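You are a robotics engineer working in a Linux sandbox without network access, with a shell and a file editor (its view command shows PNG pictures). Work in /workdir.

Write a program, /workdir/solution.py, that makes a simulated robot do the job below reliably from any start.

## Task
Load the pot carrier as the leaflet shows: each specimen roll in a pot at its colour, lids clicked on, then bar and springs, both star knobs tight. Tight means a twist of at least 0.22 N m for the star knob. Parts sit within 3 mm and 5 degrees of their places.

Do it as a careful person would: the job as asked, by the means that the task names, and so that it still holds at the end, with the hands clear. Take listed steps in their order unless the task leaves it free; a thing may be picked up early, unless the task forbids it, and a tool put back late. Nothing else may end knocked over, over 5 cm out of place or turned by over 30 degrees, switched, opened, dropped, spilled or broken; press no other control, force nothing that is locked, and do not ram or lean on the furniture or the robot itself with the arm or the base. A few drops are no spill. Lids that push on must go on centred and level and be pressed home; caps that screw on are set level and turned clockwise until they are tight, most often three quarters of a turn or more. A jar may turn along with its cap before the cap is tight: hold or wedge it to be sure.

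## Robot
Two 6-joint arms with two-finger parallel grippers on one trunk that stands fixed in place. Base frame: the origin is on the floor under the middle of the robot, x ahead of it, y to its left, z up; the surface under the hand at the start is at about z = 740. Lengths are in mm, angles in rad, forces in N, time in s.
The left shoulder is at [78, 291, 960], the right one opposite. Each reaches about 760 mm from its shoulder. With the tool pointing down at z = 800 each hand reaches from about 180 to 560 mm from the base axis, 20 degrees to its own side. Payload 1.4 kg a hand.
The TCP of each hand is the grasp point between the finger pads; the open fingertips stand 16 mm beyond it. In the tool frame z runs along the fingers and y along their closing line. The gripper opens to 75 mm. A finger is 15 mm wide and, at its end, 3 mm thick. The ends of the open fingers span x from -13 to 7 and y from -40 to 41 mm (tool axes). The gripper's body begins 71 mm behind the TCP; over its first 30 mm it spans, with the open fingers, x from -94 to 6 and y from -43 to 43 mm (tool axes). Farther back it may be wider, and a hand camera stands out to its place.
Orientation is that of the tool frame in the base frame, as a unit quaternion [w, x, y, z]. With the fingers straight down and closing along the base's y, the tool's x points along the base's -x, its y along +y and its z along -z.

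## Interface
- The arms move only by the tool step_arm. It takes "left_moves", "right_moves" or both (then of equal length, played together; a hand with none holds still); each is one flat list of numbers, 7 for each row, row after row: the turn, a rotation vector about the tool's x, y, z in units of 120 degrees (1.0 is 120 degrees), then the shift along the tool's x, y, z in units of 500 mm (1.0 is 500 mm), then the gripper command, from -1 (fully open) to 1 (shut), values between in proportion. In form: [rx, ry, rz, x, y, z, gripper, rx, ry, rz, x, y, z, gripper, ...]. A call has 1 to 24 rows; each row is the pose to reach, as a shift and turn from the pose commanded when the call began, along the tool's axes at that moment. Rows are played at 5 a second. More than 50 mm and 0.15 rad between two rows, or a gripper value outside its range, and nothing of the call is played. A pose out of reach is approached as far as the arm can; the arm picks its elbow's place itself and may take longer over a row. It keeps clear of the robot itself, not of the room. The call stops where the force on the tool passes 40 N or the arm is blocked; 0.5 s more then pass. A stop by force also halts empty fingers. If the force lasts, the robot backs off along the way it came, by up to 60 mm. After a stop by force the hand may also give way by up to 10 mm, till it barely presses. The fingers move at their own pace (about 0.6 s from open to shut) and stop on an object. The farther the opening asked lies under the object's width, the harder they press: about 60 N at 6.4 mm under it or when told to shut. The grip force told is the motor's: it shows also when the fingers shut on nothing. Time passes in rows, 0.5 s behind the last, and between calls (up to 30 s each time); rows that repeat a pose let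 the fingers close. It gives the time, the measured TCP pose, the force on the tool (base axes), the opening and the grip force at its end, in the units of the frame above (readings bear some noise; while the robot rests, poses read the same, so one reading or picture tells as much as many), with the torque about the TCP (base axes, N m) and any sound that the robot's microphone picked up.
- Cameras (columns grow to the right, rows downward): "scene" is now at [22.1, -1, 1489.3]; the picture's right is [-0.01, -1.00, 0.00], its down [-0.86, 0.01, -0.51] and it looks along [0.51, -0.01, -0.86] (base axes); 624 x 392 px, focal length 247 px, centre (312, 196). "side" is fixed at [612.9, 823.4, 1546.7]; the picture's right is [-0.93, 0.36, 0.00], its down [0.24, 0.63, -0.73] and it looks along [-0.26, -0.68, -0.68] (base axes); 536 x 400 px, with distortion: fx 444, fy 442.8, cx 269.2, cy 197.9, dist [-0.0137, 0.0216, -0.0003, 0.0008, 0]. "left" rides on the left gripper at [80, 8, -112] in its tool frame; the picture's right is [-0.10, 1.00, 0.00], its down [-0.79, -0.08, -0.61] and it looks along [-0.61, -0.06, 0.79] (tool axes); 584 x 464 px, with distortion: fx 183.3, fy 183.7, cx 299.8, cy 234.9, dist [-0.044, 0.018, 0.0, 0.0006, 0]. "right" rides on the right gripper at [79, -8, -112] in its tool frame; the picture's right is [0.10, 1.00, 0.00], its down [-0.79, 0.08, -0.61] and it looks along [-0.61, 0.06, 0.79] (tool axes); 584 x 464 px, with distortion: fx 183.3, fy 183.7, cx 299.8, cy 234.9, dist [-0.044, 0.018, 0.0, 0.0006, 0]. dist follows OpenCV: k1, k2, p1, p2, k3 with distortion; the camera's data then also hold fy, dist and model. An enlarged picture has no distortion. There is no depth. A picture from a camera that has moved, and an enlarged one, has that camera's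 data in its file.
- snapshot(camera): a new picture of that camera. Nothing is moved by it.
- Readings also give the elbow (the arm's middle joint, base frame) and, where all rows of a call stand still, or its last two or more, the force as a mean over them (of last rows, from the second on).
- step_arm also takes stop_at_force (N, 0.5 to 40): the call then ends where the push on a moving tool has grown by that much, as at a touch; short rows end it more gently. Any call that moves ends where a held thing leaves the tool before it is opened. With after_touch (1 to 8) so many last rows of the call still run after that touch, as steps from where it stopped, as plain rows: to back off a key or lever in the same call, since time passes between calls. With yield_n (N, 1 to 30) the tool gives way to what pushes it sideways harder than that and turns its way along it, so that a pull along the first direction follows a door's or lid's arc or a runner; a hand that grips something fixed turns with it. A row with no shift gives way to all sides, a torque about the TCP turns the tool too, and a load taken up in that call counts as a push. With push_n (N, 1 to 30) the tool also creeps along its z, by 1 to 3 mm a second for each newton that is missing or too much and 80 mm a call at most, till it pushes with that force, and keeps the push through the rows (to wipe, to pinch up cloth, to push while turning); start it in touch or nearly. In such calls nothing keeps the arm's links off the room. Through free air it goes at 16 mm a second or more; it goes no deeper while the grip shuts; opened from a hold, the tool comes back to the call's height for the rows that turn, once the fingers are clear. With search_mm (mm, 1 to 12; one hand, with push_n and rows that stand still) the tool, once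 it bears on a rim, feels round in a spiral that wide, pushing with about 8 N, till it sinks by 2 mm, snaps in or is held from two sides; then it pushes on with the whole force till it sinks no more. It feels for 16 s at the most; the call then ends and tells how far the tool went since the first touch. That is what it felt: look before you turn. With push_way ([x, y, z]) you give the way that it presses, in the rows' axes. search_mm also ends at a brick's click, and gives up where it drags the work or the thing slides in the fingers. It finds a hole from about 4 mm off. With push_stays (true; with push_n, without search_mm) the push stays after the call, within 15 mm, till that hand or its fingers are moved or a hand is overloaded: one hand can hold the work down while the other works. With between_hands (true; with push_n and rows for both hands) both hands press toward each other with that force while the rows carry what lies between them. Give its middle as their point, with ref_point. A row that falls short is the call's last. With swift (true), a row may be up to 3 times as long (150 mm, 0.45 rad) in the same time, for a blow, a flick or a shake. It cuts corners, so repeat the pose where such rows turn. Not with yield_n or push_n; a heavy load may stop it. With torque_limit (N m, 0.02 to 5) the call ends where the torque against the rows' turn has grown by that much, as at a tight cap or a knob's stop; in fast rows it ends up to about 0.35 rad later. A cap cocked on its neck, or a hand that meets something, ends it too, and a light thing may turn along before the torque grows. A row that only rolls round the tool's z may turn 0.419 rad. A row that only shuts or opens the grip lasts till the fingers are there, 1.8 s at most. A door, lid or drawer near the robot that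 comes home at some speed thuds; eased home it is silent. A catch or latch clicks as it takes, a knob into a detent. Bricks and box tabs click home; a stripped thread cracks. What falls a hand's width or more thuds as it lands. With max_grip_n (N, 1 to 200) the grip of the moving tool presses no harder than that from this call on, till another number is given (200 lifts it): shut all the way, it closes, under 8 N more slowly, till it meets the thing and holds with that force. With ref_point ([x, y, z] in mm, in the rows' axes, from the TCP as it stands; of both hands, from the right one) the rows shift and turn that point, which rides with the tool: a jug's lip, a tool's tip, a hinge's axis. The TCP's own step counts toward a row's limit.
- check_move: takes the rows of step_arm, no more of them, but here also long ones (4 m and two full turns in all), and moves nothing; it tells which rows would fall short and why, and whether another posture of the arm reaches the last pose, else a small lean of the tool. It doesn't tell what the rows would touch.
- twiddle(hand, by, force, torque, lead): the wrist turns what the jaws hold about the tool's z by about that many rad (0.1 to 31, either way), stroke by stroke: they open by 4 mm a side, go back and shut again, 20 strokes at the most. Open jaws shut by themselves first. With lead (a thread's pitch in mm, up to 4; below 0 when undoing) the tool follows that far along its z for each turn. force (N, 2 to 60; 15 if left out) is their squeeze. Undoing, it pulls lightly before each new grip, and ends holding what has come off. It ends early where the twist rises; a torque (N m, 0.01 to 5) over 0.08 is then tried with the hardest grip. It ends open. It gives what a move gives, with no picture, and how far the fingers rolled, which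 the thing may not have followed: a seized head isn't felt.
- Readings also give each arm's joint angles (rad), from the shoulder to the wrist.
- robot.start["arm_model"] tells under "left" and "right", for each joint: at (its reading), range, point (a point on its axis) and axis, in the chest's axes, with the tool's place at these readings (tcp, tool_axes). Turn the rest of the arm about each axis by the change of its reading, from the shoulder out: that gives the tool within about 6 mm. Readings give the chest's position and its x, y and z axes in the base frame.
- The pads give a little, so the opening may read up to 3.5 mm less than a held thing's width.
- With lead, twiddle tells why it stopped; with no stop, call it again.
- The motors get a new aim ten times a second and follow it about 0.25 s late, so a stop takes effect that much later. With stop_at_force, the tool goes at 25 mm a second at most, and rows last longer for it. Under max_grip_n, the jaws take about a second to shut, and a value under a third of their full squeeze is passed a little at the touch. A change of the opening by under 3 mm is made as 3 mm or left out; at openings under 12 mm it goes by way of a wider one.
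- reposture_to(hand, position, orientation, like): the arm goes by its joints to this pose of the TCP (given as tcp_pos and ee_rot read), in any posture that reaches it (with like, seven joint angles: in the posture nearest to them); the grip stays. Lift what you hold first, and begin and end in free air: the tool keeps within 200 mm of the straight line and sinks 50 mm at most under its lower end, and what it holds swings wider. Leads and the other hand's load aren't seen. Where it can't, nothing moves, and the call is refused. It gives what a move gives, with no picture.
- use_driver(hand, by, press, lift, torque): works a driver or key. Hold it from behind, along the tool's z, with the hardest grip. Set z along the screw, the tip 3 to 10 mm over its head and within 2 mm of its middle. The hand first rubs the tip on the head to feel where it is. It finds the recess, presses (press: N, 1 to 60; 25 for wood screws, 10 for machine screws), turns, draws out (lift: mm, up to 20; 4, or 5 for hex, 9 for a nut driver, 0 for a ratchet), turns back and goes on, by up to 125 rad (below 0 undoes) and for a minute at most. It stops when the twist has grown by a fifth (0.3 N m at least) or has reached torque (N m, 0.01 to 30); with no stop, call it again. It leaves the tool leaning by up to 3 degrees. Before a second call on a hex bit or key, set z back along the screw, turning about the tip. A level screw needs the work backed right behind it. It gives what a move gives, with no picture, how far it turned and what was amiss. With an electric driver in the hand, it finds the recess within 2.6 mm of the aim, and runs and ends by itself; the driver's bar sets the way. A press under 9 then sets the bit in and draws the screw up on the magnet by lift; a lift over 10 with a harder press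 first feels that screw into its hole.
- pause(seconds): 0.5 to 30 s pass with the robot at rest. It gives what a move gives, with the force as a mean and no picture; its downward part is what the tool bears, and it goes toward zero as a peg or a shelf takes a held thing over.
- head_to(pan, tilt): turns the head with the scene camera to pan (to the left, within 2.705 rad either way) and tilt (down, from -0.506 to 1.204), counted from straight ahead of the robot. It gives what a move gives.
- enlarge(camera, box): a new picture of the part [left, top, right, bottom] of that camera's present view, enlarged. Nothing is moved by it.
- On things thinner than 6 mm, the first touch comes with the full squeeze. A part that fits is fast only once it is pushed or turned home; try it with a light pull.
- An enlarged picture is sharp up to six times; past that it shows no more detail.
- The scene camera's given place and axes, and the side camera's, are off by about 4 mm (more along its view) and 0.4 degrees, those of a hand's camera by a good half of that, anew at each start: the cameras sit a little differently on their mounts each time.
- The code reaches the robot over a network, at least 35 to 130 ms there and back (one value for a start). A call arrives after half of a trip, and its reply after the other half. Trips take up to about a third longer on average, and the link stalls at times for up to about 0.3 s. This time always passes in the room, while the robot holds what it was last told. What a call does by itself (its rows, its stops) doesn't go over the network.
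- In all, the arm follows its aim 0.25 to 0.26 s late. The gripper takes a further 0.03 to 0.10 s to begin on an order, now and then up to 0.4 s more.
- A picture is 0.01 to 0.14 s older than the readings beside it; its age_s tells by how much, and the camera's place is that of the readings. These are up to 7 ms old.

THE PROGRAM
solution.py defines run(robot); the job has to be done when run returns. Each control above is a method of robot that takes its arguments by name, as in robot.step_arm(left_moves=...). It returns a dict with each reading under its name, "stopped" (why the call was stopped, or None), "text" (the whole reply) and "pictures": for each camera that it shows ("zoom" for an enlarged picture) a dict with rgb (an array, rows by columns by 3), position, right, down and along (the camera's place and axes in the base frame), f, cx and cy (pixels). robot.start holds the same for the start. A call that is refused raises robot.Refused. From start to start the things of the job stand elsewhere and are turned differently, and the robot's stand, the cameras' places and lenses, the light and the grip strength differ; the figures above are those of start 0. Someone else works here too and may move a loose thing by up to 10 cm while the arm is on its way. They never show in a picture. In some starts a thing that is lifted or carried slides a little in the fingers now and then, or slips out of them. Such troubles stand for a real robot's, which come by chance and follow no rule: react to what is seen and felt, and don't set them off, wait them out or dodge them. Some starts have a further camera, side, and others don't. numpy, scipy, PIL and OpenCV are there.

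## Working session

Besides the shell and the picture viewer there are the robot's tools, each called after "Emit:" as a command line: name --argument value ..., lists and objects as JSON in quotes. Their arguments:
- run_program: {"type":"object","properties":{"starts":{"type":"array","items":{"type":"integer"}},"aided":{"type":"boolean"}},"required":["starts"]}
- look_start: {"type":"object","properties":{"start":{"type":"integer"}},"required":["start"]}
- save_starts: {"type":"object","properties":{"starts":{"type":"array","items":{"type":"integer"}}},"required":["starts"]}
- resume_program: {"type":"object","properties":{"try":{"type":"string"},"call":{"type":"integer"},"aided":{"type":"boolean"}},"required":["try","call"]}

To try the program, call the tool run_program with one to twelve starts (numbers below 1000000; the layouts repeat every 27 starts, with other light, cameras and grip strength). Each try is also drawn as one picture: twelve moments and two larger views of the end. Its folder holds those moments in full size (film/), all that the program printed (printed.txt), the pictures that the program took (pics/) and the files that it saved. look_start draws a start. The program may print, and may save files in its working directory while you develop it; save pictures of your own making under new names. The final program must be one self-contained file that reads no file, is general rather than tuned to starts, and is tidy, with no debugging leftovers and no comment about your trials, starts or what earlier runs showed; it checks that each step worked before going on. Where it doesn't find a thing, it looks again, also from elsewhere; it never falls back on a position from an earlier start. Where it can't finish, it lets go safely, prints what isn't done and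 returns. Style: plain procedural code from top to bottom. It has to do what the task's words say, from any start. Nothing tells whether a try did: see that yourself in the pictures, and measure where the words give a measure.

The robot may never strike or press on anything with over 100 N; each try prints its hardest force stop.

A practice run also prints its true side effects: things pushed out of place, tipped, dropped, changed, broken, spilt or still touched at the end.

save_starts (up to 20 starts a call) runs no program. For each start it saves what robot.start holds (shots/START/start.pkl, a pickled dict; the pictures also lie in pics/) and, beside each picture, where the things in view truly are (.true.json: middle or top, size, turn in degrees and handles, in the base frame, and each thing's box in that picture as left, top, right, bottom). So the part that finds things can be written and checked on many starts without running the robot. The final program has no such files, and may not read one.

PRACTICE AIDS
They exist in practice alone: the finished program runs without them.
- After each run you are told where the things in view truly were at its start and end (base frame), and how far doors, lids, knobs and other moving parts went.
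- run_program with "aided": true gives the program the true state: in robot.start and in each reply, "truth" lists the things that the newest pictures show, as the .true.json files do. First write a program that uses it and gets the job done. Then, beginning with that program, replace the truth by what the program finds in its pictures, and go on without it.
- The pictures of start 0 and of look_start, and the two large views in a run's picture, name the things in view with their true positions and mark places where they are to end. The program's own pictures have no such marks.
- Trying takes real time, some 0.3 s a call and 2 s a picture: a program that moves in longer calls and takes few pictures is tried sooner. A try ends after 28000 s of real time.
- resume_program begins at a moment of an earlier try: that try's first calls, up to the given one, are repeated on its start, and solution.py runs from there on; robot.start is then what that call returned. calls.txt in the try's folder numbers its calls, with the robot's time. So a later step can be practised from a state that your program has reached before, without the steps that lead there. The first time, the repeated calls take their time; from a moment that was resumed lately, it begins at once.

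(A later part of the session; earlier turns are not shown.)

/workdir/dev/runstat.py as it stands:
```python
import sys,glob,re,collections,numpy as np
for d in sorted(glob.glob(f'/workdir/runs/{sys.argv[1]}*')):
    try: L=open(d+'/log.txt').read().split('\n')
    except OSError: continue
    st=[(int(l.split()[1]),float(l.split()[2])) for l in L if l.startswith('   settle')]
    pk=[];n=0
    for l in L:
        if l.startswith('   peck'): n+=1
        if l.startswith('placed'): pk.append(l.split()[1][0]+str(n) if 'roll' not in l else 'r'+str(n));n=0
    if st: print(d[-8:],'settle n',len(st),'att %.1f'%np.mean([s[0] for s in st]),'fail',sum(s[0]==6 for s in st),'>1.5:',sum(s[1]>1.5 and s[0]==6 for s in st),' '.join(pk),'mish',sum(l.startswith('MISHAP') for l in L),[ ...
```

Emit:
run_program --starts '[72,65,113,77,140,153,141,143,144,145,147,148]'

```text
start 72: the program ran to its end; ended at 2409 s after 1669 calls; force stops 0; side effects: none; picture: runs/027_start72/film.png
truly, at the start (base frame, mm): small test pot middle [537.0, 302.0, 780.0], turned -1.0 degrees; red specimen roll middle [387.0, 113.0, 772.0], turned -61.0 degrees; small test pot middle [537.0, 138.0, 780.0], turned -97.0 degrees; yellow specimen roll middle [438.0, 226.0, 772.0], turned 24.0 degrees; small test pot middle [813.0, 235.0, 780.0], turned -98.0 degrees; green specimen roll middle [469.0, 136.0, 772.0], turned 2.0 degrees; small test pot middle [655.0, 189.0, 780.0], turned -50.0 degrees; blue specimen roll middle [402.0, 308.0, 772.0], turned 130.0 degrees; clamp bar middle [484.0, -130.0, 747.0], turned -96.0 degrees; clamp spring middle [428.0, -349.0, 750.0], turned 175.0 degrees; clamp spring middle [389.0, -562.0, 750.0], turned -164.0 degrees; test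 pot lid middle [577.0, -344.0, 748.0], turned -115.0 degrees; test pot lid middle [558.0, -458.0, 748.0], turned -80.0 degrees; test pot lid middle [777.0, -383.0, 748.0], turned 52.0 degrees; test pot lid middle [667.0, -437.0, 748.0], turned -52.0 degrees; star knob middle [458.0, -414.0, 752.0], turned -76.0 degrees
truly, at the end (base frame, mm): small test pot middle [600.0, -208.0, 792.0], turned -123.0 degrees; red specimen roll middle [600.0, 6.0, 788.0], turned -42.0 degrees; small test pot middle [599.0, -135.0, 792.0], turned -161.0 degrees; yellow specimen roll middle [599.0, -64.0, 788.0], turned -8.0 degrees; small test pot middle [600.0, 9.0, 792.0], turned -114.0 degrees; green specimen roll middle [595.0, -136.0, 788.0], turned -34.0 degrees; small test pot middle [600.0, -64.0, 792.0], turned -74.0 degrees; blue specimen roll middle [598.0, -209.0, 788.0], turned 43.0 degrees; clamp bar middle [600.0, -100.0, 846.0], turned -90.0 degrees; clamp spring middle [600.0, 65.0, 863.0], turned -134.0 degrees; clamp spring middle [600.0, -265.0, 863.0], turned -121.0 degrees; test pot lid middle [600.0, -64.0, 831.0], turned -110.0 degrees; test pot lid middle [600.0, 9.0, 831.0], turned -30.0 degrees; test pot lid middle [600.0, -208.0, 831.0], turned 13.0 degrees; test pot lid middle [599.0, -135.0, 831.0], turned -3.0 degrees; star knob middle [600.0, 65.0, 886.0], turned -41.0 degrees
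The carrier is loaded.

start 65: the program ran to its end; ended at 2123 s after 1492 calls; force stops 0; side effects: none; picture: runs/027_start65/film.png
truly, at the start (base frame, mm): small test pot middle [548.0, 111.0, 780.0], turned -11.0 degrees; red specimen roll middle [397.0, 110.0, 772.0], turned -107.0 degrees; small test pot middle [516.0, 206.0, 780.0], turned -21.0 degrees; yellow specimen roll middle [490.0, 364.0, 772.0], turned 28.0 degrees; small test pot middle [776.0, 211.0, 780.0], turned -126.0 degrees; green specimen roll middle [360.0, -27.0, 772.0], turned 95.0 degrees; small test pot middle [636.0, -14.0, 780.0], turned -76.0 degrees; blue specimen roll middle [361.0, 181.0, 772.0], turned -134.0 degrees; clamp bar middle [474.0, -83.0, 747.0], turned -88.0 degrees; clamp spring middle [387.0, -407.0, 750.0], turned -140.0 degrees; clamp spring middle [351.0, -470.0, 750.0], turned 25.0 degrees; test pot lid middle [460.0, -319.0, 748.0], turned -90.0 degrees; test pot lid middle [565.0, -472.0, 748.0], turned 33.0 degrees; test pot lid middle [624.0, -316.0, 748.0], turned 101.0 degrees; test pot lid middle [711.0, -410.0, 748.0], turned -5.0 degrees; star knob middle [344.0, -282.0, 752.0], turned 99.0 degrees
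truly, at the end (base frame, mm): small test pot middle [549.0, -136.0, 792.0], turned 16.0 degrees; red specimen roll middle [546.0, 10.0, 788.0], turned -85.0 degrees; small test pot middle [549.0, -208.0, 792.0], turned -35.0 degrees; yellow specimen roll middle [548.0, -63.0, 788.0], turned -77.0 degrees; small test pot middle [549.0, 8.0, 792.0], turned -134.0 degrees; green specimen roll middle [548.0, -137.0, 788.0], turned 72.0 degrees; small test pot middle [549.0, -64.0, 792.0], turned -101.0 degrees; blue specimen roll middle [549.0, -207.0, 788.0], turned 156.0 degrees; clamp bar middle [550.0, -100.0, 846.0], turned -90.0 degrees; clamp spring middle [550.0, -265.0, 863.0], turned -116.0 degrees; clamp spring middle [549.0, 65.0, 863.0], turned 109.0 degrees; test pot lid middle [549.0, -136.0, 831.0], turned -98.0 degrees; test pot lid middle [549.0, 8.0, 831.0], turned 85.0 degrees; test pot lid middle [549.0, -64.0, 831.0], turned 155.0 degrees; test pot lid middle [549.0, -208.0, 831.0], turned 57.0 degrees; star knob middle [550.0, -265.0, 886.0], turned 120.0 degrees
The carrier is loaded.

start 113: the program ran to its end; ended at 2646 s after 1754 calls; force stops 0; side effects: none; picture: runs/027_start113/film.png
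truly, at the start (base frame, mm): small test pot middle [537.0, 333.0, 780.0], turned -142.0 degrees; red specimen roll middle [381.0, 254.0, 772.0], turned -14.0 degrees; small test pot middle [410.0, 177.0, 780.0], turned -79.0 degrees; yellow specimen roll middle [524.0, 427.0, 772.0], turned -137.0 degrees; small test pot middle [561.0, 251.0, 780.0], turned -40.0 degrees; green specimen roll middle [541.0, 175.0, 772.0], turned 103.0 degrees; small test pot middle [747.0, 165.0, 780.0], turned -90.0 degrees; blue specimen roll middle [482.0, 222.0, 772.0], turned -178.0 degrees; clamp bar middle [427.0, -67.0, 747.0], turned -89.0 degrees; clamp spring middle [481.0, -260.0, 750.0], turned 134.0 degrees; clamp spring middle [371.0, -410.0, 750.0], turned -113.0 degrees; test pot lid middle [667.0, -212.0, 748.0], turned 99.0 degrees; test pot lid middle [576.0, -380.0, 748.0], turned 30.0 degrees; test pot lid middle [749.0, -198.0, 748.0], turned -179.0 degrees; test pot lid middle [640.0, -474.0, 748.0], turned 16.0 degrees; star knob middle [479.0, -347.0, 752.0], turned 37.0 degrees
truly, at the end (base frame, mm): small test pot middle [600.0, -86.0, 792.0], turned -147.0 degrees; small test pot middle [599.0, -158.0, 792.0], turned -178.0 degrees; yellow specimen roll middle [599.0, -14.0, 788.0], turned 130.0 degrees; small test pot middle [599.0, -14.0, 792.0], turned -64.0 degrees; green specimen roll middle [599.0, -87.0, 788.0], turned 79.0 degrees; small test pot middle [600.0, 58.0, 792.0], turned -104.0 degrees; blue specimen roll middle [603.0, -157.0, 788.0], turned 127.0 degrees; clamp bar middle [600.0, -50.0, 846.0], turned -90.0 degrees; clamp spring middle [600.0, -214.0, 863.0], turned 137.0 degrees; clamp spring middle [601.0, 115.0, 863.0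], turned -32.0 degrees; test pot lid middle [599.0, -158.0, 831.0], turned 43.0 degrees; test pot lid middle [600.0, 58.0, 831.0], turned 70.0 degrees; test pot lid middle [600.0, -86.0, 831.0], turned -166.0 degrees; test pot lid middle [599.0, -14.0, 831.0], turned 85.0 degrees; star knob middle [600.0, 115.0, 886.0], turned 75.0 degrees; star knob middle [600.0, -215.0, 886.0], turned -26.0 degrees
Mishap: the lid 4 is not where it was
Mishap: the lid 4 is not where it was
The carrier is loaded.

start 77: the program ran to its end; ended at 2272 s after 1539 calls; force stops 0; side effects: none; picture: runs/027_start77/film.png
truly, at the start (base frame, mm): small test pot middle [180.0, 653.0, 780.0], turned 101.0 degrees; red specimen roll middle [166.0, 457.0, 772.0], turned -97.0 degrees; small test pot middle [191.0, 539.0, 780.0], turned -79.0 degrees; yellow specimen roll middle [127.0, 494.0, 772.0], turned -132.0 degrees; small test pot middle [309.0, 751.0, 780.0], turned 173.0 degrees; green specimen roll middle [284.0, 522.0, 772.0], turned 22.0 degrees; small test pot middle [428.0, 550.0, 780.0], turned 138.0 degrees; blue specimen roll middle [83.0, 564.0, 772.0], turned 169.0 degrees; clamp bar middle [375.0, 255.0, 747.0], turned -39.0 degrees; clamp spring middle [547.0, 59.0, 750.0], turned -121.0 degrees; clamp spring middle [628.0, 58.0, 750.0], turned 31.0 degrees; test pot lid middle [566.0, 192.0, 748.0], turned 5.0 degrees; test pot lid middle [706.0, 94.0, 748.0], turned 48.0 degrees; test pot lid middle [759.0, 354.0, 748.0], turned 174.0 degrees; test pot lid middle [742.0, 191.0, 748.0], turned 91.0 degrees; star knob middle [624.0, 128.0, 752.0], turned -128.0 degrees
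truly, at the end (base frame, mm): small test pot middle [484.0, 363.0, 792.0], turned 3.0 degrees; red specimen roll middle [379.0, 466.0, 788.0], turned -168.0 degrees; small test pot middle [536.0, 313.0, 792.0], turned -174.0 degrees; small test pot middle [383.0, 465.0, 792.0], turned 174.0 degrees; green specimen roll middle [482.0, 359.0, 788.0], turned -86.0 degrees; small test pot middle [433.0, 414.0, 792.0], turned 116.0 degrees; blue specimen roll middle [536.0, 313.0, 788.0], turned -174.0 degrees; clamp bar middle [460.0, 388.0, 846.0], turned -45.0 degrees; clamp spring middle [342.0, 505.0, 863.0], turned -60.0 degrees; clamp spring middle [577.0, 272.0, 863.0], turned 59.0 degrees; test pot lid middle [383.0, 465.0, 831.0], turned 50.0 degrees; test pot lid middle [484.0, 363.0, 831.0], turned 74.0 degrees; test pot lid middle [433.0, 414.0, 831.0], turned -177.0 degrees; test pot lid middle [536.0, 313.0, 831.0], turned 82.0 degrees; star knob middle [343.0, 506.0, 886.0], turned -41.0 degrees; star knob middle [576.0, 272.0, 886.0], turned -168.0 degrees
Mishap: the left arm was stopped on its way
Mishap: the lid 2 is not where it was
Mishap: the lid 2 is not where it was
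Mishap: the spring 2 is not where it was
The carrier is loaded.

start 140: the program ran to its end; ended at 2617 s after 1745 calls; force stops 0; side effects: none; picture: runs/027_start140/film.png
truly, at the start (base frame, mm): small test pot middle [537.0, 333.0, 780.0], turned -142.0 degrees; red specimen roll middle [381.0, 254.0, 772.0], turned -14.0 degrees; small test pot middle [410.0, 177.0, 780.0], turned -79.0 degrees; yellow specimen roll middle [524.0, 427.0, 772.0], turned -137.0 degrees; small test pot middle [561.0, 251.0, 780.0], turned -40.0 degrees; green specimen roll middle [541.0, 175.0, 772.0], turned 103.0 degrees; small test pot middle [747.0, 165.0, 780.0], turned -90.0 degrees; blue specimen roll middle [482.0, 222.0, 772.0], turned -178.0 degrees; clamp bar middle [427.0, -67.0, 747.0], turned -89.0 degrees; clamp spring middle [481.0, -260.0, 750.0], turned 134.0 degrees; clamp spring middle [371.0, -410.0, 750.0], turned -113.0 degrees; test pot lid middle [667.0, -212.0, 748.0], turned 99.0 degrees; test pot lid middle [576.0, -380.0, 748.0], turned 30.0 degrees; test pot lid middle [749.0, -198.0, 748.0], turned -179.0 degrees; test pot lid middle [640.0, -474.0, 748.0], turned 16.0 degrees; star knob middle [479.0, -347.0, 752.0], turned 37.0 degrees
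truly, at the end (base frame, mm): small test pot middle [599.0, -86.0, 792.0], turned -154.0 degrees; red specimen roll middle [599.0, 57.0, 788.0], turned 0.0 degrees; small test pot middle [599.0, -158.0, 792.0], turned -178.0 degrees; yellow specimen roll middle [601.0, -15.0, 788.0], turned 141.0 degrees; small test pot middle [600.0, -14.0, 792.0], turned -71.0 degrees; green specimen roll middle [596.0, -87.0, 788.0], turned 79.0 degrees; small test pot middle [599.0, 58.0, 792.0], turned -98.0 degrees; blue specimen roll middle [599.0, -158.0, 788.0], turned 133.0 degrees; clamp bar middle [600.0, -49.0, 846.0], turned -90.0 degrees; clamp spring middle [599.0, -215.0, 863.0], turned 138.0 degrees; clamp spring middle [600.0, 115.0, 863.0], turned -32.0 degrees; test pot lid middle [599.0, -158.0, 831.0], turned 40.0 degrees; test pot lid middle [600.0, -14.0, 831.0], turned 72.0 degrees; test pot lid middle [599.0, -86.0, 831.0], turned -159.0 degrees; test pot lid middle [599.0, 58.0, 831.0], turned 91.0 degrees; star knob middle [600.0, 115.0, 886.0], turned 71.0 degrees
Mishap: the lid 3 slides off its pot
The carrier is loaded.

start 153: the program ran to its end; ended at 2469 s after 1651 calls; force stops 0; side effects: none; picture: runs/027_start153/film.png
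truly, at the start (base frame, mm): small test pot middle [537.0, 302.0, 780.0], turned -1.0 degrees; red specimen roll middle [387.0, 113.0, 772.0], turned -61.0 degrees; small test pot middle [537.0, 138.0, 780.0], turned -97.0 degrees; yellow specimen roll middle [438.0, 226.0, 772.0], turned 24.0 degrees; small test pot middle [813.0, 235.0, 780.0], turned -98.0 degrees; green specimen roll middle [469.0, 136.0, 772.0], turned 2.0 degrees; small test pot middle [655.0, 189.0, 780.0], turned -50.0 degrees; blue specimen roll middle [402.0, 308.0, 772.0], turned 130.0 degrees; clamp bar middle [484.0, -130.0, 747.0], turned -96.0 degrees; clamp spring middle [428.0, -349.0, 750.0], turned 175.0 degrees; clamp spring middle [389.0, -562.0, 750.0], turned -164.0 degrees; test pot lid middle [577.0, -344.0, 748.0], turned -115.0 degrees; test pot lid middle [558.0, -458.0, 748.0], turned -80.0 degrees; test pot lid middle [777.0, -383.0, 748.0], turned 52.0 degrees; test pot lid middle [667.0, -437.0, 748.0], turned -52.0 degrees; star knob middle [458.0, -414.0, 752.0], turned -76.0 degrees
truly, at the end (base frame, mm): small test pot middle [599.0, -64.0, 792.0], turned -94.0 degrees; red specimen roll middle [603.0, 6.0, 788.0], turned -49.0 degrees; small test pot middle [600.0, -208.0, 792.0], turned -172.0 degrees; yellow specimen roll middle [599.0, -65.0, 788.0], turned -7.0 degrees; small test pot middle [599.0, 8.0, 792.0], turned -116.0 degrees; green specimen roll middle [597.0, -135.0, 788.0], turned -28.0 degrees; small test pot middle [599.0, -136.0, 792.0], turned -65.0 degrees; blue specimen roll middle [601.0, -207.0, 788.0], turned 41.0 degrees; clamp bar middle [600.0, -99.0, 846.0], turned -90.0 degrees; clamp spring middle [601.0, 65.0, 863.0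], turned -134.0 degrees; clamp spring middle [599.0, -265.0, 863.0], turned -121.0 degrees; test pot lid middle [599.0, -64.0, 831.0], turned -110.0 degrees; test pot lid middle [599.0, 8.0, 831.0], turned -32.0 degrees; test pot lid middle [600.0, -208.0, 831.0], turned 23.0 degrees; test pot lid middle [599.0, -136.0, 831.0], turned -9.0 degrees; star knob middle [600.0, 65.0, 886.0], turned -35.0 degrees
Mishap: the pot 1 is not where it was
The carrier is loaded.

start 141: the program ran to its end; ended at 2196 s after 1462 calls; force stops 0; side effects: none; picture: runs/027_start141/film.png
truly, at the start (base frame, mm): small test pot middle [456.0, 312.0, 780.0], turned -158.0 degrees; red specimen roll middle [289.0, 212.0, 772.0], turned 40.0 degrees; small test pot middle [418.0, 230.0, 780.0], turned -178.0 degrees; yellow specimen roll middle [368.0, 426.0, 772.0], turned 72.0 degrees; small test pot middle [588.0, 352.0, 780.0], turned -125.0 degrees; green specimen roll middle [422.0, 110.0, 772.0], turned -85.0 degrees; small test pot middle [607.0, 131.0, 780.0], turned -78.0 degrees; blue specimen roll middle [362.0, 327.0, 772.0], turned 90.0 degrees; clamp bar middle [359.0, -27.0, 747.0], turned -91.0 degrees; clamp spring middle [337.0, -316.0, 750.0], turned 138.0 degrees; clamp spring middle [286.0, -368.0, 750.0], turned -165.0 degrees; test pot lid middle [534.0, -274.0, 748.0], turned -57.0 degrees; test pot lid middle [444.0, -397.0, 748.0], turned -16.0 degrees; test pot lid middle [642.0, -241.0, 748.0], turned 42.0 degrees; test pot lid middle [551.0, -487.0, 748.0], turned 75.0 degrees; star knob middle [449.0, -229.0, 752.0], turned -67.0 degrees
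truly, at the end (base frame, mm): small test pot middle [499.0, -108.0, 792.0], turned 175.0 degrees; red specimen roll middle [497.0, 110.0, 788.0], turned 26.0 degrees; small test pot middle [499.0, -36.0, 792.0], turned 138.0 degrees; yellow specimen roll middle [496.0, 36.0, 788.0], turned 20.0 degrees; small test pot middle [500.0, 36.0, 792.0], turned 169.0 degrees; green specimen roll middle [499.0, -36.0, 788.0], turned -91.0 degrees; small test pot middle [500.0, 108.0, 792.0], turned 11.0 degrees; blue specimen roll middle [498.0, -109.0, 788.0], turned 66.0 degrees; clamp bar middle [500.0, 1.0, 846.0], turned -90.0 degrees; clamp spring middle [501.0, 165.0, 863.0], turned -110.0 degrees; clamp spring middle [500.0, -166.0, 863.0], turned -93.0 degrees; test pot lid middle [500.0, 108.0, 831.0], turned -18.0 degrees; test pot lid middle [500.0, 36.0, 831.0], turned 24.0 degrees; test pot lid middle [499.0, -36.0, 831.0], turned 72.0 degrees; test pot lid middle [499.0, -108.0, 831.0], turned 137.0 degrees; star knob middle [500.0, -165.0, 886.0], turned -59.0 degrees
The carrier is loaded.

start 143: the program ran to its end; ended at 3453 s after 2568 calls; force stops 0; side effects: none; picture: runs/027_start143/film.png
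truly, at the start (base frame, mm): small test pot middle [482.0, 285.0, 780.0], turned 43.0 degrees; red specimen roll middle [340.0, 104.0, 772.0], turned 158.0 degrees; small test pot middle [432.0, 137.0, 780.0], turned 14.0 degrees; yellow specimen roll middle [388.0, 335.0, 772.0], turned 61.0 degrees; small test pot middle [675.0, 282.0, 780.0], turned 165.0 degrees; green specimen roll middle [286.0, 50.0, 772.0], turned 102.0 degrees; small test pot middle [545.0, 179.0, 780.0], turned -80.0 degrees; blue specimen roll middle [337.0, 197.0, 772.0], turned -169.0 degrees; clamp bar middle [388.0, -136.0, 747.0], turned -85.0 degrees; clamp spring middle [322.0, -329.0, 750.0], turned 94.0 degrees; clamp spring middle [281.0, -508.0, 750.0], turned 118.0 degrees; test pot lid middle [477.0, -313.0, 748.0], turned 171.0 degrees; test pot lid middle [391.0, -486.0, 748.0], turned -66.0 degrees; test pot lid middle [645.0, -319.0, 748.0], turned -148.0 degrees; test pot lid middle [549.0, -434.0, 748.0], turned -97.0 degrees; star knob middle [306.0, -394.0, 752.0], turned 150.0 degrees
truly, at the end (base frame, mm): small test pot middle [500.0, 9.0, 792.0], turned -120.0 degrees; red specimen roll middle [499.0, 11.0, 788.0], turned 136.0 degrees; small test pot middle [499.0, -136.0, 792.0], turned 27.0 degrees; yellow specimen roll middle [497.0, -62.0, 788.0], turned 15.0 degrees; small test pot middle [500.0, -64.0, 792.0], turned 127.0 degrees; green specimen roll middle [498.0, -135.0, 788.0], turned 65.0 degrees; small test pot middle [500.0, -207.0, 792.0], turned -122.0 degrees; blue specimen roll middle [496.0, -206.0, 788.0], turned 125.0 degrees; clamp bar middle [500.0, -100.0, 846.0], turned -90.0 degrees; clamp spring middle [501.0, 65.0, 863.0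], turned -165.0 degrees; clamp spring middle [500.0, -266.0, 863.0], turned -174.0 degrees; test pot lid middle [500.0, -207.0, 831.0], turned -54.0 degrees; test pot lid middle [500.0, 9.0, 831.0], turned -16.0 degrees; test pot lid middle [499.0, -136.0, 831.0], turned -114.0 degrees; test pot lid middle [500.0, -64.0, 831.0], turned -34.0 degrees; star knob middle [500.0, -265.0, 886.0], turned -149.0 degrees
Mishap: the pot 1 is not where it was
Mishap: the spring 1 does not go in
Mishap: the spring 2 does not go in
Mishap: the spring 1 does not go in
Mishap: the spring 2 does not go in
Mishap: the spring 1 does not go in
The carrier is loaded.

start 144: the program ran to its end; ended at 2616 s after 1893 calls; force stops 1, the hardest at 49 N; side effects: cr cone tipped; cr cone was pushed out of place; picture: runs/027_start144/film.png
truly, at the start (base frame, mm): small test pot middle [446.0, 377.0, 780.0], turned 167.0 degrees; red specimen roll middle [360.0, 188.0, 772.0], turned -175.0 degrees; small test pot middle [592.0, 256.0, 780.0], turned 56.0 degrees; yellow specimen roll middle [291.0, 352.0, 772.0], turned 108.0 degrees; small test pot middle [503.0, 261.0, 780.0], turned 71.0 degrees; green specimen roll middle [295.0, 51.0, 772.0], turned 23.0 degrees; small test pot middle [603.0, 168.0, 780.0], turned 134.0 degrees; blue specimen roll middle [367.0, 271.0, 772.0], turned 14.0 degrees; clamp bar middle [392.0, -64.0, 747.0], turned -80.0 degrees; clamp spring middle [323.0, -353.0, 750.0], turned -100.0 degrees; clamp spring middle [293.0, -393.0, 750.0], turned -33.0 degrees; test pot lid middle [524.0, -369.0, 748.0], turned -167.0 degrees; test pot lid middle [491.0, -472.0, 748.0], turned 65.0 degrees; test pot lid middle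 [615.0, -348.0, 748.0], turned -154.0 degrees; test pot lid middle [628.0, -495.0, 748.0], turned -47.0 degrees; star knob middle [517.0, -251.0, 752.0], turned 91.0 degrees
truly, at the end (base frame, mm): small test pot middle [500.0, 57.0, 792.0], turned 64.0 degrees; red specimen roll middle [499.0, 59.0, 788.0], turned 155.0 degrees; small test pot middle [500.0, -85.0, 792.0], turned 13.0 degrees; yellow specimen roll middle [496.0, -13.0, 788.0], turned 12.0 degrees; small test pot middle [501.0, -158.0, 792.0], turned 31.0 degrees; green specimen roll middle [495.0, -87.0, 788.0], turned -7.0 degrees; small test pot middle [499.0, -14.0, 792.0], turned 94.0 degrees; blue specimen roll middle [500.0, -155.0, 788.0], turned -30.0 degrees; clamp bar middle [501.0, -50.0, 846.0], turned -90.0 degrees; clamp spring middle [501.0, 115.0, 863.0], turned 4.0 degrees; clamp spring middle [500.0, -215.0, 863.0], turned 11.0 degrees; test pot lid middle [500.0, 57.0, 831.0], turned -124.0 degrees; test pot lid middle [501.0, -158.0, 831.0], turned 123.0 degrees; test pot lid middle [499.0, -14.0, 831.0], turned -109.0 degrees; test pot lid middle [500.0, -85.0, 831.0], turned 10.0 degrees; star knob middle [500.0, -215.0, 886.0], turned 110.0 degrees
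Mishap: the pot 3 does not go in
Mishap: the pot 3 is not where it was
Mishap: the fingers missed the pot 3
Mishap: the fingers missed the pot 3
Mishap: the fingers missed the pot 3
Mishap: the pot 3 is not where it was
Mishap: the fingers missed the pot 3
Mishap: the pot 3 is not where it was
The carrier is loaded.

start 145: the program ran to its end; ended at 3131 s after 2582 calls; force stops 1, the hardest at 46 N; side effects: none; picture: runs/027_start145/film.png
truly, at the start (base frame, mm): small test pot middle [453.0, 346.0, 780.0], turned -17.0 degrees; red specimen roll middle [438.0, 139.0, 772.0], turned -93.0 degrees; small test pot middle [504.0, 157.0, 780.0], turned -68.0 degrees; yellow specimen roll middle [344.0, 371.0, 772.0], turned -66.0 degrees; small test pot middle [639.0, 246.0, 780.0], turned -145.0 degrees; green specimen roll middle [346.0, 148.0, 772.0], turned -2.0 degrees; small test pot middle [589.0, 137.0, 780.0], turned 18.0 degrees; blue specimen roll middle [410.0, 249.0, 772.0], turned -11.0 degrees; clamp bar middle [384.0, -87.0, 747.0], turned -89.0 degrees; clamp spring middle [350.0, -346.0, 750.0], turned -166.0 degrees; clamp spring middle [345.0, -507.0, 750.0], turned -142.0 degrees; test pot lid middle [463.0, -327.0, 748.0], turned 83.0 degrees; test pot lid middle [463.0, -436.0, 748.0], turned 152.0 degrees; test pot lid middle [709.0, -305.0, 748.0], turned -24.0 degrees; test pot lid middle [692.0, -455.0, 748.0], turned -173.0 degrees; star knob middle [387.0, -401.0, 752.0], turned 159.0 degrees
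truly, at the end (base frame, mm): small test pot middle [550.0, 9.0, 792.0], turned -40.0 degrees; red specimen roll middle [550.0, 9.0, 788.0], turned -119.0 degrees; small test pot middle [550.0, -208.0, 792.0], turned -145.0 degrees; yellow specimen roll middle [548.0, -62.0, 788.0], turned -140.0 degrees; small test pot middle [549.0, -64.0, 792.0], turned 171.0 degrees; green specimen roll middle [548.0, -137.0, 788.0], turned -41.0 degrees; small test pot middle [550.0, -136.0, 792.0], turned -7.0 degrees; clamp bar middle [550.0, -100.0, 846.0], turned -90.0 degrees; clamp spring middle [550.0, -265.0, 863.0], turned -152.0 degrees; clamp spring middle [550.0, 66.0, 863.0], turned -42.0 degrees; test pot lid middle [549.0, -64.0, 831.0], turned 124.0 degrees; test pot lid middle [550.0, 9.0, 831.0], turned -157.0 degrees; test pot lid middle [550.0, -208.0, 831.0], turned 35.0 degrees; test pot lid middle [550.0, -136.0, 831.0], turned -132.0 degrees; star knob middle [550.0, 65.0, 886.0], turned -159.0 degrees; star knob middle [654.0, 443.0, 755.0], turned -73.0 degrees
Mishap: the pot 1 is not in its place
Mishap: the right arm has met something
Mishap: the knob 2 is not in its place
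Mishap: the knob 2 is not where it was
Mishap: the knob 2 is out of reach
Mishap: the knob 2 is out of reach
Mishap: the knob 2 is out of reach
Mishap: the knob 2 is out of reach
Mishap: the knob 2 is out of reach
Mishap: the knob 2 is out of reach
Mishap: the knob 2 is out of reach
Not done: knob 2 of 2 is not loaded; knob 2 of 2 is not fastened

start 147: the program ran to its end; ended at 1858 s after 1315 calls; force stops 0; side effects: none; picture: runs/027_start147/film.png
truly, at the start (base frame, mm): small test pot middle [613.0, 353.0, 780.0], turned -129.0 degrees; red specimen roll middle [279.0, 369.0, 772.0], turned -5.0 degrees; small test pot middle [458.0, 274.0, 780.0], turned -46.0 degrees; yellow specimen roll middle [390.0, 500.0, 772.0], turned -72.0 degrees; small test pot middle [701.0, 353.0, 780.0], turned -54.0 degrees; green specimen roll middle [362.0, 318.0, 772.0], turned 159.0 degrees; small test pot middle [634.0, 202.0, 780.0], turned 66.0 degrees; blue specimen roll middle [449.0, 385.0, 772.0], turned -38.0 degrees; clamp bar middle [379.0, 25.0, 747.0], turned -83.0 degrees; clamp spring middle [317.0, -91.0, 750.0], turned 0.0 degrees; clamp spring middle [278.0, -220.0, 750.0], turned -66.0 degrees; test pot lid middle [494.0, -192.0, 748.0], turned -16.0 degrees; test pot lid middle [352.0, -329.0, 748.0], turned -74.0 degrees; test pot lid middle [635.0, -93.0, 748.0], turned 28.0 degrees; test pot lid middle [587.0, -360.0, 748.0], turned -44.0 degrees; star knob middle [375.0, -201.0, 752.0], turned 0.0 degrees
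truly, at the end (base frame, mm): small test pot middle [499.0, -58.0, 792.0], turned 163.0 degrees; red specimen roll middle [498.0, 161.0, 788.0], turned -44.0 degrees; small test pot middle [500.0, 14.0, 792.0], turned -136.0 degrees; yellow specimen roll middle [499.0, 86.0, 788.0], turned -93.0 degrees; small test pot middle [500.0, 158.0, 792.0], turned 2.0 degrees; green specimen roll middle [498.0, 15.0, 788.0], turned 122.0 degrees; small test pot middle [499.0, 86.0, 792.0], turned 38.0 degrees; blue specimen roll middle [498.0, -57.0, 788.0], turned -90.0 degrees; clamp bar middle [499.0, 49.0, 846.0], turned -90.0 degrees; clamp spring middle [501.0, 215.0, 863.0], turned 53.0 degrees; clamp spring middle [501.0, -115.0, 863.0], turned -98.0 degrees; test pot lid middle [500.0, 14.0, 831.0], turned -54.0 degrees; test pot lid middle [500.0, 158.0, 831.0], turned 32.0 degrees; test pot lid middle [499.0, -58.0, 831.0], turned -48.0 degrees; test pot lid middle [499.0, 86.0, 831.0], turned 5.0 degrees; star knob middle [500.0, 215.0, 886.0], turned 81.0 degrees
The carrier is loaded.

start 148: the program ran to its end; ended at 1920 s after 1370 calls; force stops 0; side effects: none; picture: runs/027_start148/film.png
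truly, at the start (base frame, mm): small test pot middle [515.0, 300.0, 780.0], turned 114.0 degrees; red specimen roll middle [444.0, 167.0, 772.0], turned 160.0 degrees; small test pot middle [627.0, 122.0, 780.0], turned 147.0 degrees; yellow specimen roll middle [428.0, 385.0, 772.0], turned -109.0 degrees; small test pot middle [681.0, 277.0, 780.0], turned -65.0 degrees; green specimen roll middle [369.0, 205.0, 772.0], turned -107.0 degrees; small test pot middle [609.0, 214.0, 780.0], turned -87.0 degrees; blue specimen roll middle [396.0, 273.0, 772.0], turned -57.0 degrees; clamp bar middle [396.0, -57.0, 747.0], turned -88.0 degrees; clamp spring middle [365.0, -333.0, 750.0], turned 90.0 degrees; clamp spring middle [312.0, -345.0, 750.0], turned 126.0 degrees; test pot lid middle [490.0, -270.0, 748.0], turned 134.0 degrees; test pot lid middle [380.0, -487.0, 748.0], turned -8.0 degrees; test pot lid middle [657.0, -267.0, 748.0], turned 148.0 degrees; test pot lid middle [674.0, -435.0, 748.0], turned -159.0 degrees; star knob middle [520.0, -377.0, 752.0], turned -68.0 degrees
truly, at the end (base frame, mm): small test pot middle [550.0, -158.0, 792.0], turned 75.0 degrees; red specimen roll middle [552.0, 59.0, 788.0], turned 171.0 degrees; small test pot middle [549.0, 58.0, 792.0], turned -170.0 degrees; yellow specimen roll middle [547.0, -13.0, 788.0], turned -156.0 degrees; small test pot middle [549.0, -14.0, 792.0], turned -108.0 degrees; green specimen roll middle [548.0, -87.0, 788.0], turned -143.0 degrees; small test pot middle [550.0, -86.0, 792.0], turned -123.0 degrees; blue specimen roll middle [549.0, -159.0, 788.0], turned -122.0 degrees; clamp bar middle [549.0, -50.0, 846.0], turned -90.0 degrees; clamp spring middle [551.0, 116.0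, 863.0], turned -163.0 degrees; clamp spring middle [550.0, -215.0, 863.0], turned 171.0 degrees; test pot lid middle [549.0, -14.0, 831.0], turned 131.0 degrees; test pot lid middle [550.0, -158.0, 831.0], turned -4.0 degrees; test pot lid middle [549.0, 58.0, 831.0], turned -178.0 degrees; test pot lid middle [550.0, -86.0, 831.0], turned -111.0 degrees; star knob middle [550.0, -215.0, 886.0], turned -44.0 degrees
The carrier is loaded.
```

```bash
cd /workdir; cp -r src src_bak10; python3 dev/runstat.py 027; grep -n "MISHAP\|leant\|thud\|slip\|left the" runs/027_start144/log.txt | cut -c1-260
```

```text
start113 settle n 133 att 2.2 fail 8 >1.5: 2 p1 p1 p1 p1 r1 r1 r1 r1 l1 l1 l1 l2 b1 s2 s1 k1 k1 mish 2 ['2629.7']
start140 settle n 137 att 2.3 fail 9 >1.5: 2 p1 p1 p1 p1 r1 r1 r1 r1 l2 l1 l2 l1 b1 s4 s1 k4 k1 mish 1 ['2602.3']
start141 settle n 113 att 2.4 fail 16 >1.5: 2 p1 p1 p3 p1 r1 r1 r1 r1 l1 l1 l2 l6 b2 s2 s1 k1 k1 mish 0 ['2179.3']
start143 settle n 270 att 3.0 fail 47 >1.5: 19 p1 p2 p2 p5 r1 r1 r1 r1 l1 l1 l4 l1 b1 s88 s2 k14 k1 mish 6 ['3440.4']
start144 settle n 141 att 2.6 fail 36 >1.5: 31 p1 p17 p1 p1 r1 r1 r1 r1 l1 l1 l1 l1 b1 s1 s1 k1 k1 mish 8 ['2601.8']
start145 settle n 249 att 2.0 fail 42 >1.5: 30 p6 p1 p7 p1 p1 r1 r1 r1 r1 l1 l1 l2 l1 b1 s1 s1 k3 k1 mish 11 ['3019.8']
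start147 settle n 106 att 1.4 fail 3 >1.5: 0 p1 p1 p1 p1 r1 r1 r1 r1 l1 l2 l1 l1 b1 s1 s1 k1 k1 mish 0 ['1841.7']
start148 settle n 109 att 1.9 fail 7 >1.5: 0 p1 p1 p1 p1 r1 r1 r1 r1 l4 l1 l1 l1 b1 s1 s1 k1 k1 mish 0 ['1904.1']
start153 settle n 133 att 1.9 fail 5 >1.5: 0 p1 p1 p1 p1 r6 r1 r1 r1 l2 l1 l1 l1 b1 s1 s1 k1 k1 mish 1 ['2456.8']
_start65 settle n 120 att 1.9 fail 9 >1.5: 2 p1 p1 p3 p1 r1 r1 r1 r1 l2 l2 l1 l1 b1 s2 s1 k1 k1 mish 0 ['2111.3']
_start72 settle n 129 att 2.4 fail 13 >1.5: 6 p1 p1 p4 p1 r1 r1 r1 r1 l1 l1 l1 l1 b1 s1 s1 k1 k1 mish 0 ['2395.5']
_start77 settle n 111 att 1.8 fail 4 >1.5: 0 p1 p1 p1 p1 r1 r1 r1 r1 l1 l1 l1 l1 b1 s1 s1 k1 k1 mish 4 ['2259.6']
193:MISHAP the pot 3 does not go in 468.1 {'call': 308, 'pic': 156}
204:MISHAP the pot 3 is not where it was 499.6 {'call': 325, 'pic': 164}
264:MISHAP the fingers missed the pot 3 659.7 {'call': 389, 'pic': 211}
275:MISHAP the fingers missed the pot 3 712.7 {'call': 406, 'pic': 226}
286:MISHAP the fingers missed the pot 3 763.6 {'call': 421, 'pic': 241}
291:MISHAP the pot 3 is not where it was 801.2 {'call': 430, 'pic': 250}
307:MISHAP the fingers missed the pot 3 871.3 {'call': 447, 'pic': 269}
314:MISHAP the pot 3 is not where it was 916.8 {'call': 458, 'pic': 282}
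```

```bash
cd /workdir; grep -n "MISHAP\|leant\|thud\|slip\|left the\|stopped in" runs/027_start145/log.txt | cut -c1-300; grep -h "bar down\|bar plan" runs/027_*/log.txt | cut -c1-150
```

```text
97:   call 248 t 289.0 left 2 {} F [1.7, -1.4, 0.1] M [0.01, 0.06, -0.05] w 0.0 17.5 stopped in row 2 (left hand): the held thing left the tool; the commanded pose is now the measured one []
103:MISHAP the pot 1 is not in its place 320.0 {'call': 174, 'pic': 92}
608:   call 1224 t 1595.8 right 2 {} F [-3.6, -1.5, 0.0] M [0.03, -0.04, 0.02] w 34.5 52.0 stopped in row 2 (right hand): the arm was blocked; the commanded pose is now the measured one []
609:MISHAP the right arm has met something 1595.8 {'call': 807, 'pic': 417}
658:   call 1360 t 1754.9 right 3 {} F [0.5, 0.9, -0.1] M [0.04, 0.09, -0.03] w 50.0 0.3 stopped in row 2 (right hand): the force on the tool passed its limit at 46 N (the readings are from after the stop); the commanded pose is now the measured one []
663:MISHAP the knob 2 is not in its place 1772.8 {'call': 910, 'pic': 458}
1318:MISHAP the knob 2 is not where it was 3056.4 {'call': 1782, 'pic': 735}
1326:MISHAP the knob 2 is out of reach 3099.8 {'call': 1789, 'pic': 746}
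1329:MISHAP the knob 2 is out of reach 3121.3 {'call': 1792, 'pic': 753}
1331:MISHAP the knob 2 is out of reach 3121.3 {'call': 1792, 'pic': 760}
1333:MISHAP the knob 2 is out of reach 3121.3 {'call': 1792, 'pic': 767}
1335:MISHAP the knob 2 is out of reach 3121.3 {'call': 1792, 'pic': 774}
1337:MISHAP the knob 2 is out of reach 3121.3 {'call': 1792, 'pic': 781}
1339:MISHAP the knob 2 is out of reach 3121.3 {'call': 1792, 'pic': 788}
bar plan 8.13 ('right', array([  0., -28.,   8.]))
   bar down 33.85370798746749 27.8 [-1.5, -0.3, 4.8]
bar plan 8.08 ('right', array([  0., -28.,   8.]))
   bar down 33.08047763765603 28.0 [0.1, -0.9, 4.0]
bar plan 0.82 ('left', array([ 0., 32.,  0.]))
   bar down 0.5224342374473281 27.8 [-1.4, 0.3, -2.3]
bar plan 0.82 ('right', array([180.,  32.,   0.]))
   bar down 18.52700653066347 27.8 [-1.0, -1.1, 3.7]
bar plan 0.74 ('right', array([180.,  20.,   0.]))
   bar down 0.23415605076013435 27.8 [-0.5, 0.1, -2.2]
bar plan 2.97 ('right', array([  0., -28.,   0.]))
   bar down 0.7342958979551213 28.0 [3.4, 0.7, 0.2]
bar plan 0.82 ('left', array([ 0., 32.,  0.]))
   bar down 1.1362121071445017 27.9 [1.1, -0.8, -2.0]
bar plan 2.38 ('right', array([  0., -28.,   0.]))
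   bar down 0.7934967994815452 27.8 [2.5, 0.4, 0.6]
bar plan 8.77 ('right', array([180.,  36.,  13.]))
   bar down 37.8633770741734 27.8 [-2.0, -2.3, 6.4]
bar plan 3.65 ('right', array([180.,  32.,   1.]))
   bar down 0.02950161722469602 28.0 [-1.3, 0.2, -1.0]
bar plan 8.73 ('right', array([  0., -28.,  10.]))
   bar down 37.0230452603771 28.1 [-1.7, -2.3, 4.7]
bar plan 0.51 ('left', array([0., 4., 0.]))
   bar down 0.7375892868241181 28.1 [0.9, -0.1, 0.6]
```

```bash
cd /workdir; sed -n 60,215p runs/027_start144/log.txt | cut -c1-210
```

```text
   in hand 4 False [ 1.88  0.02 -7.77] [ -0.05 -18.38   0.  ]
   look 72 {'carrier': (0.69, 0.87), 'pot 3': (0.77, 0.22)}
   in hand 8 False [ 0.99  0.22 -5.39] [ -0.15 -22.51   0.  ]
   settle 6 16.97
   look 74 {'carrier': (0.64, 0.92), 'pot 3': (0.77, 0.15)}
   in hand 0.5 False [ 0.79  0.23 -5.51] [ -0.17 -22.24   0.  ]
   look 76 {'carrier': (0.64, 0.92), 'pot 3': (0.77, 0.16)}
   in hand 4 False [ 0.3   0.2  -4.22] [ -0.2  -24.21   0.  ]
   look 78 {'carrier': (0.64, 0.92), 'pot 3': (0.8, 0.18)}
   in hand 8 False [ 1.26 -0.    3.89] [ -0.18 -33.59   0.  ]
   settle 6 27.94
   look 80 {'carrier': (0.52, 0.86), 'pot 3': (0.75, 0.17)}
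   in hand 0.5 False [ 1.27 -0.08  3.92] [ -0.2  -33.67   0.  ]
   look 82 {'carrier': (0.53, 0.86), 'pot 3': (0.72, 0.15)}
   in hand 4 False [ 1.03 -0.1   4.52] [ -0.21 -33.84   0.  ]
   look 84 {'carrier': (0.53, 0.86), 'pot 3': (0.71, 0.08)}
   in hand 8 False [-0.12 -0.31  8.61] [ -0.21 -37.26   0.  ]
   settle 6 32.09
   peck 0 18.0 [ 3.71 -4.2  32.24]
   settle 6 32.09
   look 86 {'carrier': (0.54, 0.86), 'pot 3': (0.71, 0.12)}
   in hand 0.5 False [ 0.52 -0.22  8.06] [ -0.21 -37.27   0.  ]
   look 88 {'carrier': (0.53, 0.87), 'lid 2': (0.85, 0.59), 'pot 3': (0.72, 0.11)}
   in hand 4 False [ 0.85 -0.17  9.59] [ -0.22 -38.9    0.  ]
   look 90 {'carrier': (0.53, 0.86), 'pot 3': (0.75, 0.07)}
   in hand 8 False [ 0.01 -0.84 10.95] [  0.01 -40.5    0.  ]
   settle 6 34.71
   look 92 {'carrier': (0.6, 0.88), 'pot 3': (0.75, 0.07)}
   in hand 0.5 False [ 0.01 -0.84 10.95] [  0.01 -40.5    0.  ]
   look 94 {'carrier': (0.6, 0.88), 'pot 3': (0.74, 0.07)}
   in hand 4 False [ 0.01 -0.84 10.95] [  0.01 -40.5    0.  ]
   look 96 {'carrier': (0.6, 0.87), 'pot 3': (0.74, 0.05)}
   in hand 8 False [ 0.   -0.85 10.95] [  0.01 -40.5    0.  ]
   settle 6 34.76
   look 98 {'carrier': (0.6, 0.88), 'pot 3': (0.74, 0.05)}
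   in hand 0.5 False [-0.   -0.85 10.96] [  0.01 -40.49   0.  ]
   look 100 {'carrier': (0.6, 0.88), 'pot 3': (0.82, 0.09)}
   in hand 4 False [ 0.43 -0.88 15.62] [  0.01 -45.42   0.  ]
   look 102 {'carrier': (0.69, 0.86), 'pot 3': (0.88, 0.06)}
   in hand 8 False [-4.35 -2.11 25.04] [  0.02 -51.59   0.  ]
   settle 6 45.06
   peck 1 18.0 [ 1.18 -4.15 48.49]
   settle 6 45.44
   peck 2 18.0 [ 1.18 -4.14 48.41]
   settle 6 44.57
   peck 3 18.0 [ 1.18 -4.14 48.41]
   settle 6 44.95
   look 104 {'carrier': (0.93, 0.84), 'pot 3': (0.88, 0.06)}
   in hand 0.5 False [-4.49 -2.17 25.19] [  0.01 -51.79   0.  ]
   look 106 {'carrier': (0.92, 0.84), 'lid 2': (0.85, 0.59), 'pot 3': (0.88, 0.05)}
   in hand 4 False [-5.73 -2.29 27.73] [  0.01 -53.7    0.  ]
   look 108 {'carrier': (0.88, 0.82), 'pot 3': (0.81, 0.16)}
   in hand 8 False [-6.34 -3.08 33.61] [  0.01 -56.99   0.  ]
   settle 6 49.5
   look 110 {'carrier': (0.88, 0.83), 'pot 3': (0.87, 0.18)}
   in hand 0.5 False [-5.97 -3.12 34.12] [  0.01 -57.58   0.  ]
   look 112 {'carrier': (0.89, 0.84), 'pot 3': (0.82, 0.14)}
   in hand 4 False [-5.63 -3.23 34.83] [  0.01 -57.98   0.  ]
   look 114 {'carrier': (0.86, 0.82), 'pot 3': (0.78, 0.22)}
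   in hand 8 False [-6.2  -3.74 37.46] [  0.02 -58.76   0.  ]
   settle 6 50.51
   look 116 {'carrier': (0.86, 0.82), 'lid 2': (0.85, 0.59), 'pot 3': (0.79, 0.16)}
   in hand 0.5 False [-6.15 -3.78 37.76] [  0.02 -58.79   0.  ]
   look 118 {'carrier': (0.86, 0.83), 'pot 3': (0.83, 0.21)}
   in hand 4 False [-5.99 -3.9  38.26] [  0.02 -59.06   0.  ]
   look 120 {'carrier': (0.86, 0.82), 'pot 3': (0.83, 0.31)}
   in hand 8 False [-5.53 -4.34 39.56] [  0.02 -59.91   0.  ]
   settle 6 51.36
   peck 4 18.0 [ 0.46 -6.24 63.45]
   settle 6 51.06
   peck 5 18.0 [ 0.2  -6.   62.83]
   settle 6 50.91
   peck 6 18.0 [ 0.28 -5.94 62.84]
   settle 6 51.3
   peck 7 18.0 [ 0.28 -5.94 62.84]
   settle 6 51.09
   look 122 {'carrier': (0.86, 0.82), 'pot 3': (0.82, 0.31)}
   in hand 0.5 False [-5.29 -4.39 40.01] [  0.02 -60.23   0.  ]
   look 124 {'carrier': (0.86, 0.8), 'pot 3': (0.85, 0.32)}
   in hand 4 False [-5.07 -4.48 40.34] [  0.03 -60.49   0.  ]
   look 126 {'carrier': (0.86, 0.81), 'pot 3': (0.83, 0.29)}
   in hand 8 False [-5.06 -4.68 40.16] [  0.03 -60.13   0.  ]
   settle 6 50.93
   look 128 {'carrier': (0.86, 0.82), 'pot 3': (0.84, 0.32)}
   in hand 0.5 False [-5.09 -4.71 40.06] [  0.03 -60.09   0.  ]
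   look 130 {'carrier': (0.86, 0.82), 'pot 3': (0.85, 0.32)}
   in hand 4 False [-5.   -4.74 39.81] [  0.03 -60.03   0.  ]
   look 132 {'carrier': (0.86, 0.84), 'pot 3': (0.85, 0.26)}
   in hand 8 False [-4.89 -4.81 40.42] [  0.03 -60.27   0.  ]
   settle 6 51.15
   look 134 {'carrier': (0.86, 0.82), 'pot 3': (0.84, 0.29)}
   in hand 0.5 False [-4.91 -4.81 40.35] [  0.03 -60.29   0.  ]
   look 136 {'carrier': (0.86, 0.82), 'pot 3': (0.85, 0.28)}
   in hand 4 False [-4.81 -4.81 39.75] [  0.03 -60.03   0.  ]
   look 138 {'carrier': (0.86, 0.82), 'pot 3': (0.84, 0.29)}
   in hand 8 False [-4.91 -4.8  40.22] [  0.03 -60.24   0.  ]
   settle 6 51.61
   peck 8 18.0 [ 1.06 -6.88 63.72]
   settle 6 50.47
   peck 9 18.0 [ 0.83 -6.58 63.08]
   settle 6 50.74
   peck 10 18.0 [ 0.96 -6.7  63.  ]
   settle 6 50.98
   peck 11 18.0 [ 0.96 -6.7  63.  ]
   settle 6 50.79
   look 140 {'carrier': (0.86, 0.83), 'pot 3': (0.83, 0.3)}
   in hand 0.5 False [-5.05 -4.81 40.05] [  0.03 -60.06   0.  ]
   look 142 {'carrier': (0.86, 0.85), 'pot 3': (0.85, 0.28)}
   in hand 4 False [-4.94 -4.81 39.9 ] [  0.03 -60.13   0.  ]
   look 144 {'carrier': (0.86, 0.82), 'pot 3': (0.85, 0.3)}
   in hand 8 False [-4.94 -4.81 40.1 ] [  0.03 -60.24   0.  ]
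   settle 6 50.69
   look 146 {'carrier': (0.86, 0.82), 'pot 3': (0.82, 0.31)}
   in hand 0.5 False [-4.95 -4.82 40.16] [  0.03 -60.27   0.  ]
   look 148 {'carrier': (0.86, 0.83), 'pot 3': (0.85, 0.29)}
   in hand 4 False [-4.86 -4.83 39.98] [  0.03 -60.21   0.  ]
   look 150 {'carrier': (0.86, 0.82), 'pot 3': (0.85, 0.3)}
   in hand 8 False [-4.73 -4.82 40.46] [  0.03 -60.59   0.  ]
   settle 6 51.14
   look 152 {'carrier': (0.86, 0.83), 'pot 3': (0.85, 0.33)}
   in hand 0.5 False [-4.59 -4.83 40.72] [  0.03 -60.88   0.  ]
   look 154 {'carrier': (0.86, 0.83), 'pot 3': (0.85, 0.3)}
   in hand 4 False [-4.4  -4.82 40.96] [  0.03 -61.11   0.  ]
   look 156 {'carrier': (0.86, 0.83), 'pot 3': (0.85, 0.25)}
   in hand 8 False [-4.29 -4.85 41.38] [  0.02 -61.35   0.  ]
   settle 6 51.49
   peck 12 18.0 [ 1.73 -7.16 63.96]
   settle 6 51.07
   peck 13 18.0 [ 1.73 -7.16 63.96]
   settle 6 50.99
   peck 14 18.0 [ 2.1  -7.13 63.91]
   settle 6 51.64
   peck 15 18.0 [ 2.14 -7.17 63.95]
MISHAP the pot 3 does not go in 468.1 {'call': 308, 'pic': 156}
   low way [88, 84, 80, 76, 64, 63, 62, 70, 91, 111, 114, 120, 120, 107, 85, 66, 60, 60, 41, 33, 33]
   look 158 {'blue roll': (1.0, 0.04), 'pot 3': (0.85, 0.02)}
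   in hand 0.5 False [-4.12 -4.87 41.44] [  0.04 -61.49   0.  ]
   look 160 {'blue roll': (1.0, 0.04), 'pot 3': (0.9, 0.02)}
   in hand 4 False [-4.44 -4.99 33.31] [  0.02 -57.7    0.  ]
   look 162 {'blue roll': (1.0, 0.05), 'pot 3': (0.92, 0.03)}
   in hand 8 False [-10.29  -5.6   24.01] [  0.02 -49.87   0.  ]
   settle 6 17.4
   call 486 t 498.6 left 3 {} F [0.8, -0.3, 0.0] M [-0.01, 0.02, 0.0] w 59.7 0.1 stopped in row 1 (left hand): the force on the tool passed its limit at 49 N (the readings are from after the stop); the commande
   look 164 {'pot 3': (0.88, 0.01)}
MISHAP the pot 3 is not where it was 499.6 {'call': 325, 'pic': 164}
   way 12.49 [[497.0, 390.0, 751.0], [305.0, 349.0, 975.0], [-67.0, 517.0, 1003.0], [-67.0, 517.0, 1003.0]]
  found pot 3 (array([461.22, 385.31, 763.  ]), 90) [464.01 378.17 780.  ]
  inspect [461.22 385.31 763.  ]
   way 0.5 [[-66.0, 515.0, 999.0], [-65.0, 515.0, 1013.0], [423.0, 324.0, 1005.0], [422.0, 324.0, 915.0]]
   way 0.46 [[421.0, 324.0, 913.0], [421.0, 324.0, 913.0], [402.0, 422.0, 965.0], [402.0, 422.0, 965.0]]
  found pot 3 (array([596.18, 522.18, 763.  ]), 90) [461.22 385.31 763.  ]
fetch pot 4 [595.39 253.12 780.  ] 0 0.61 left [ 0. 35.] False
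   way 0.43 [[401.0, 422.0, 962.0], [401.0, 422.0, 962.0], [563.0, 254.0, 862.0], [563.0, 254.0, 862.0]]
   look 177 {'pot 4': (1.0, 1.0)}
   head 179 {}
   look 181 {'pot 4': (1.0, 1.0)}
```

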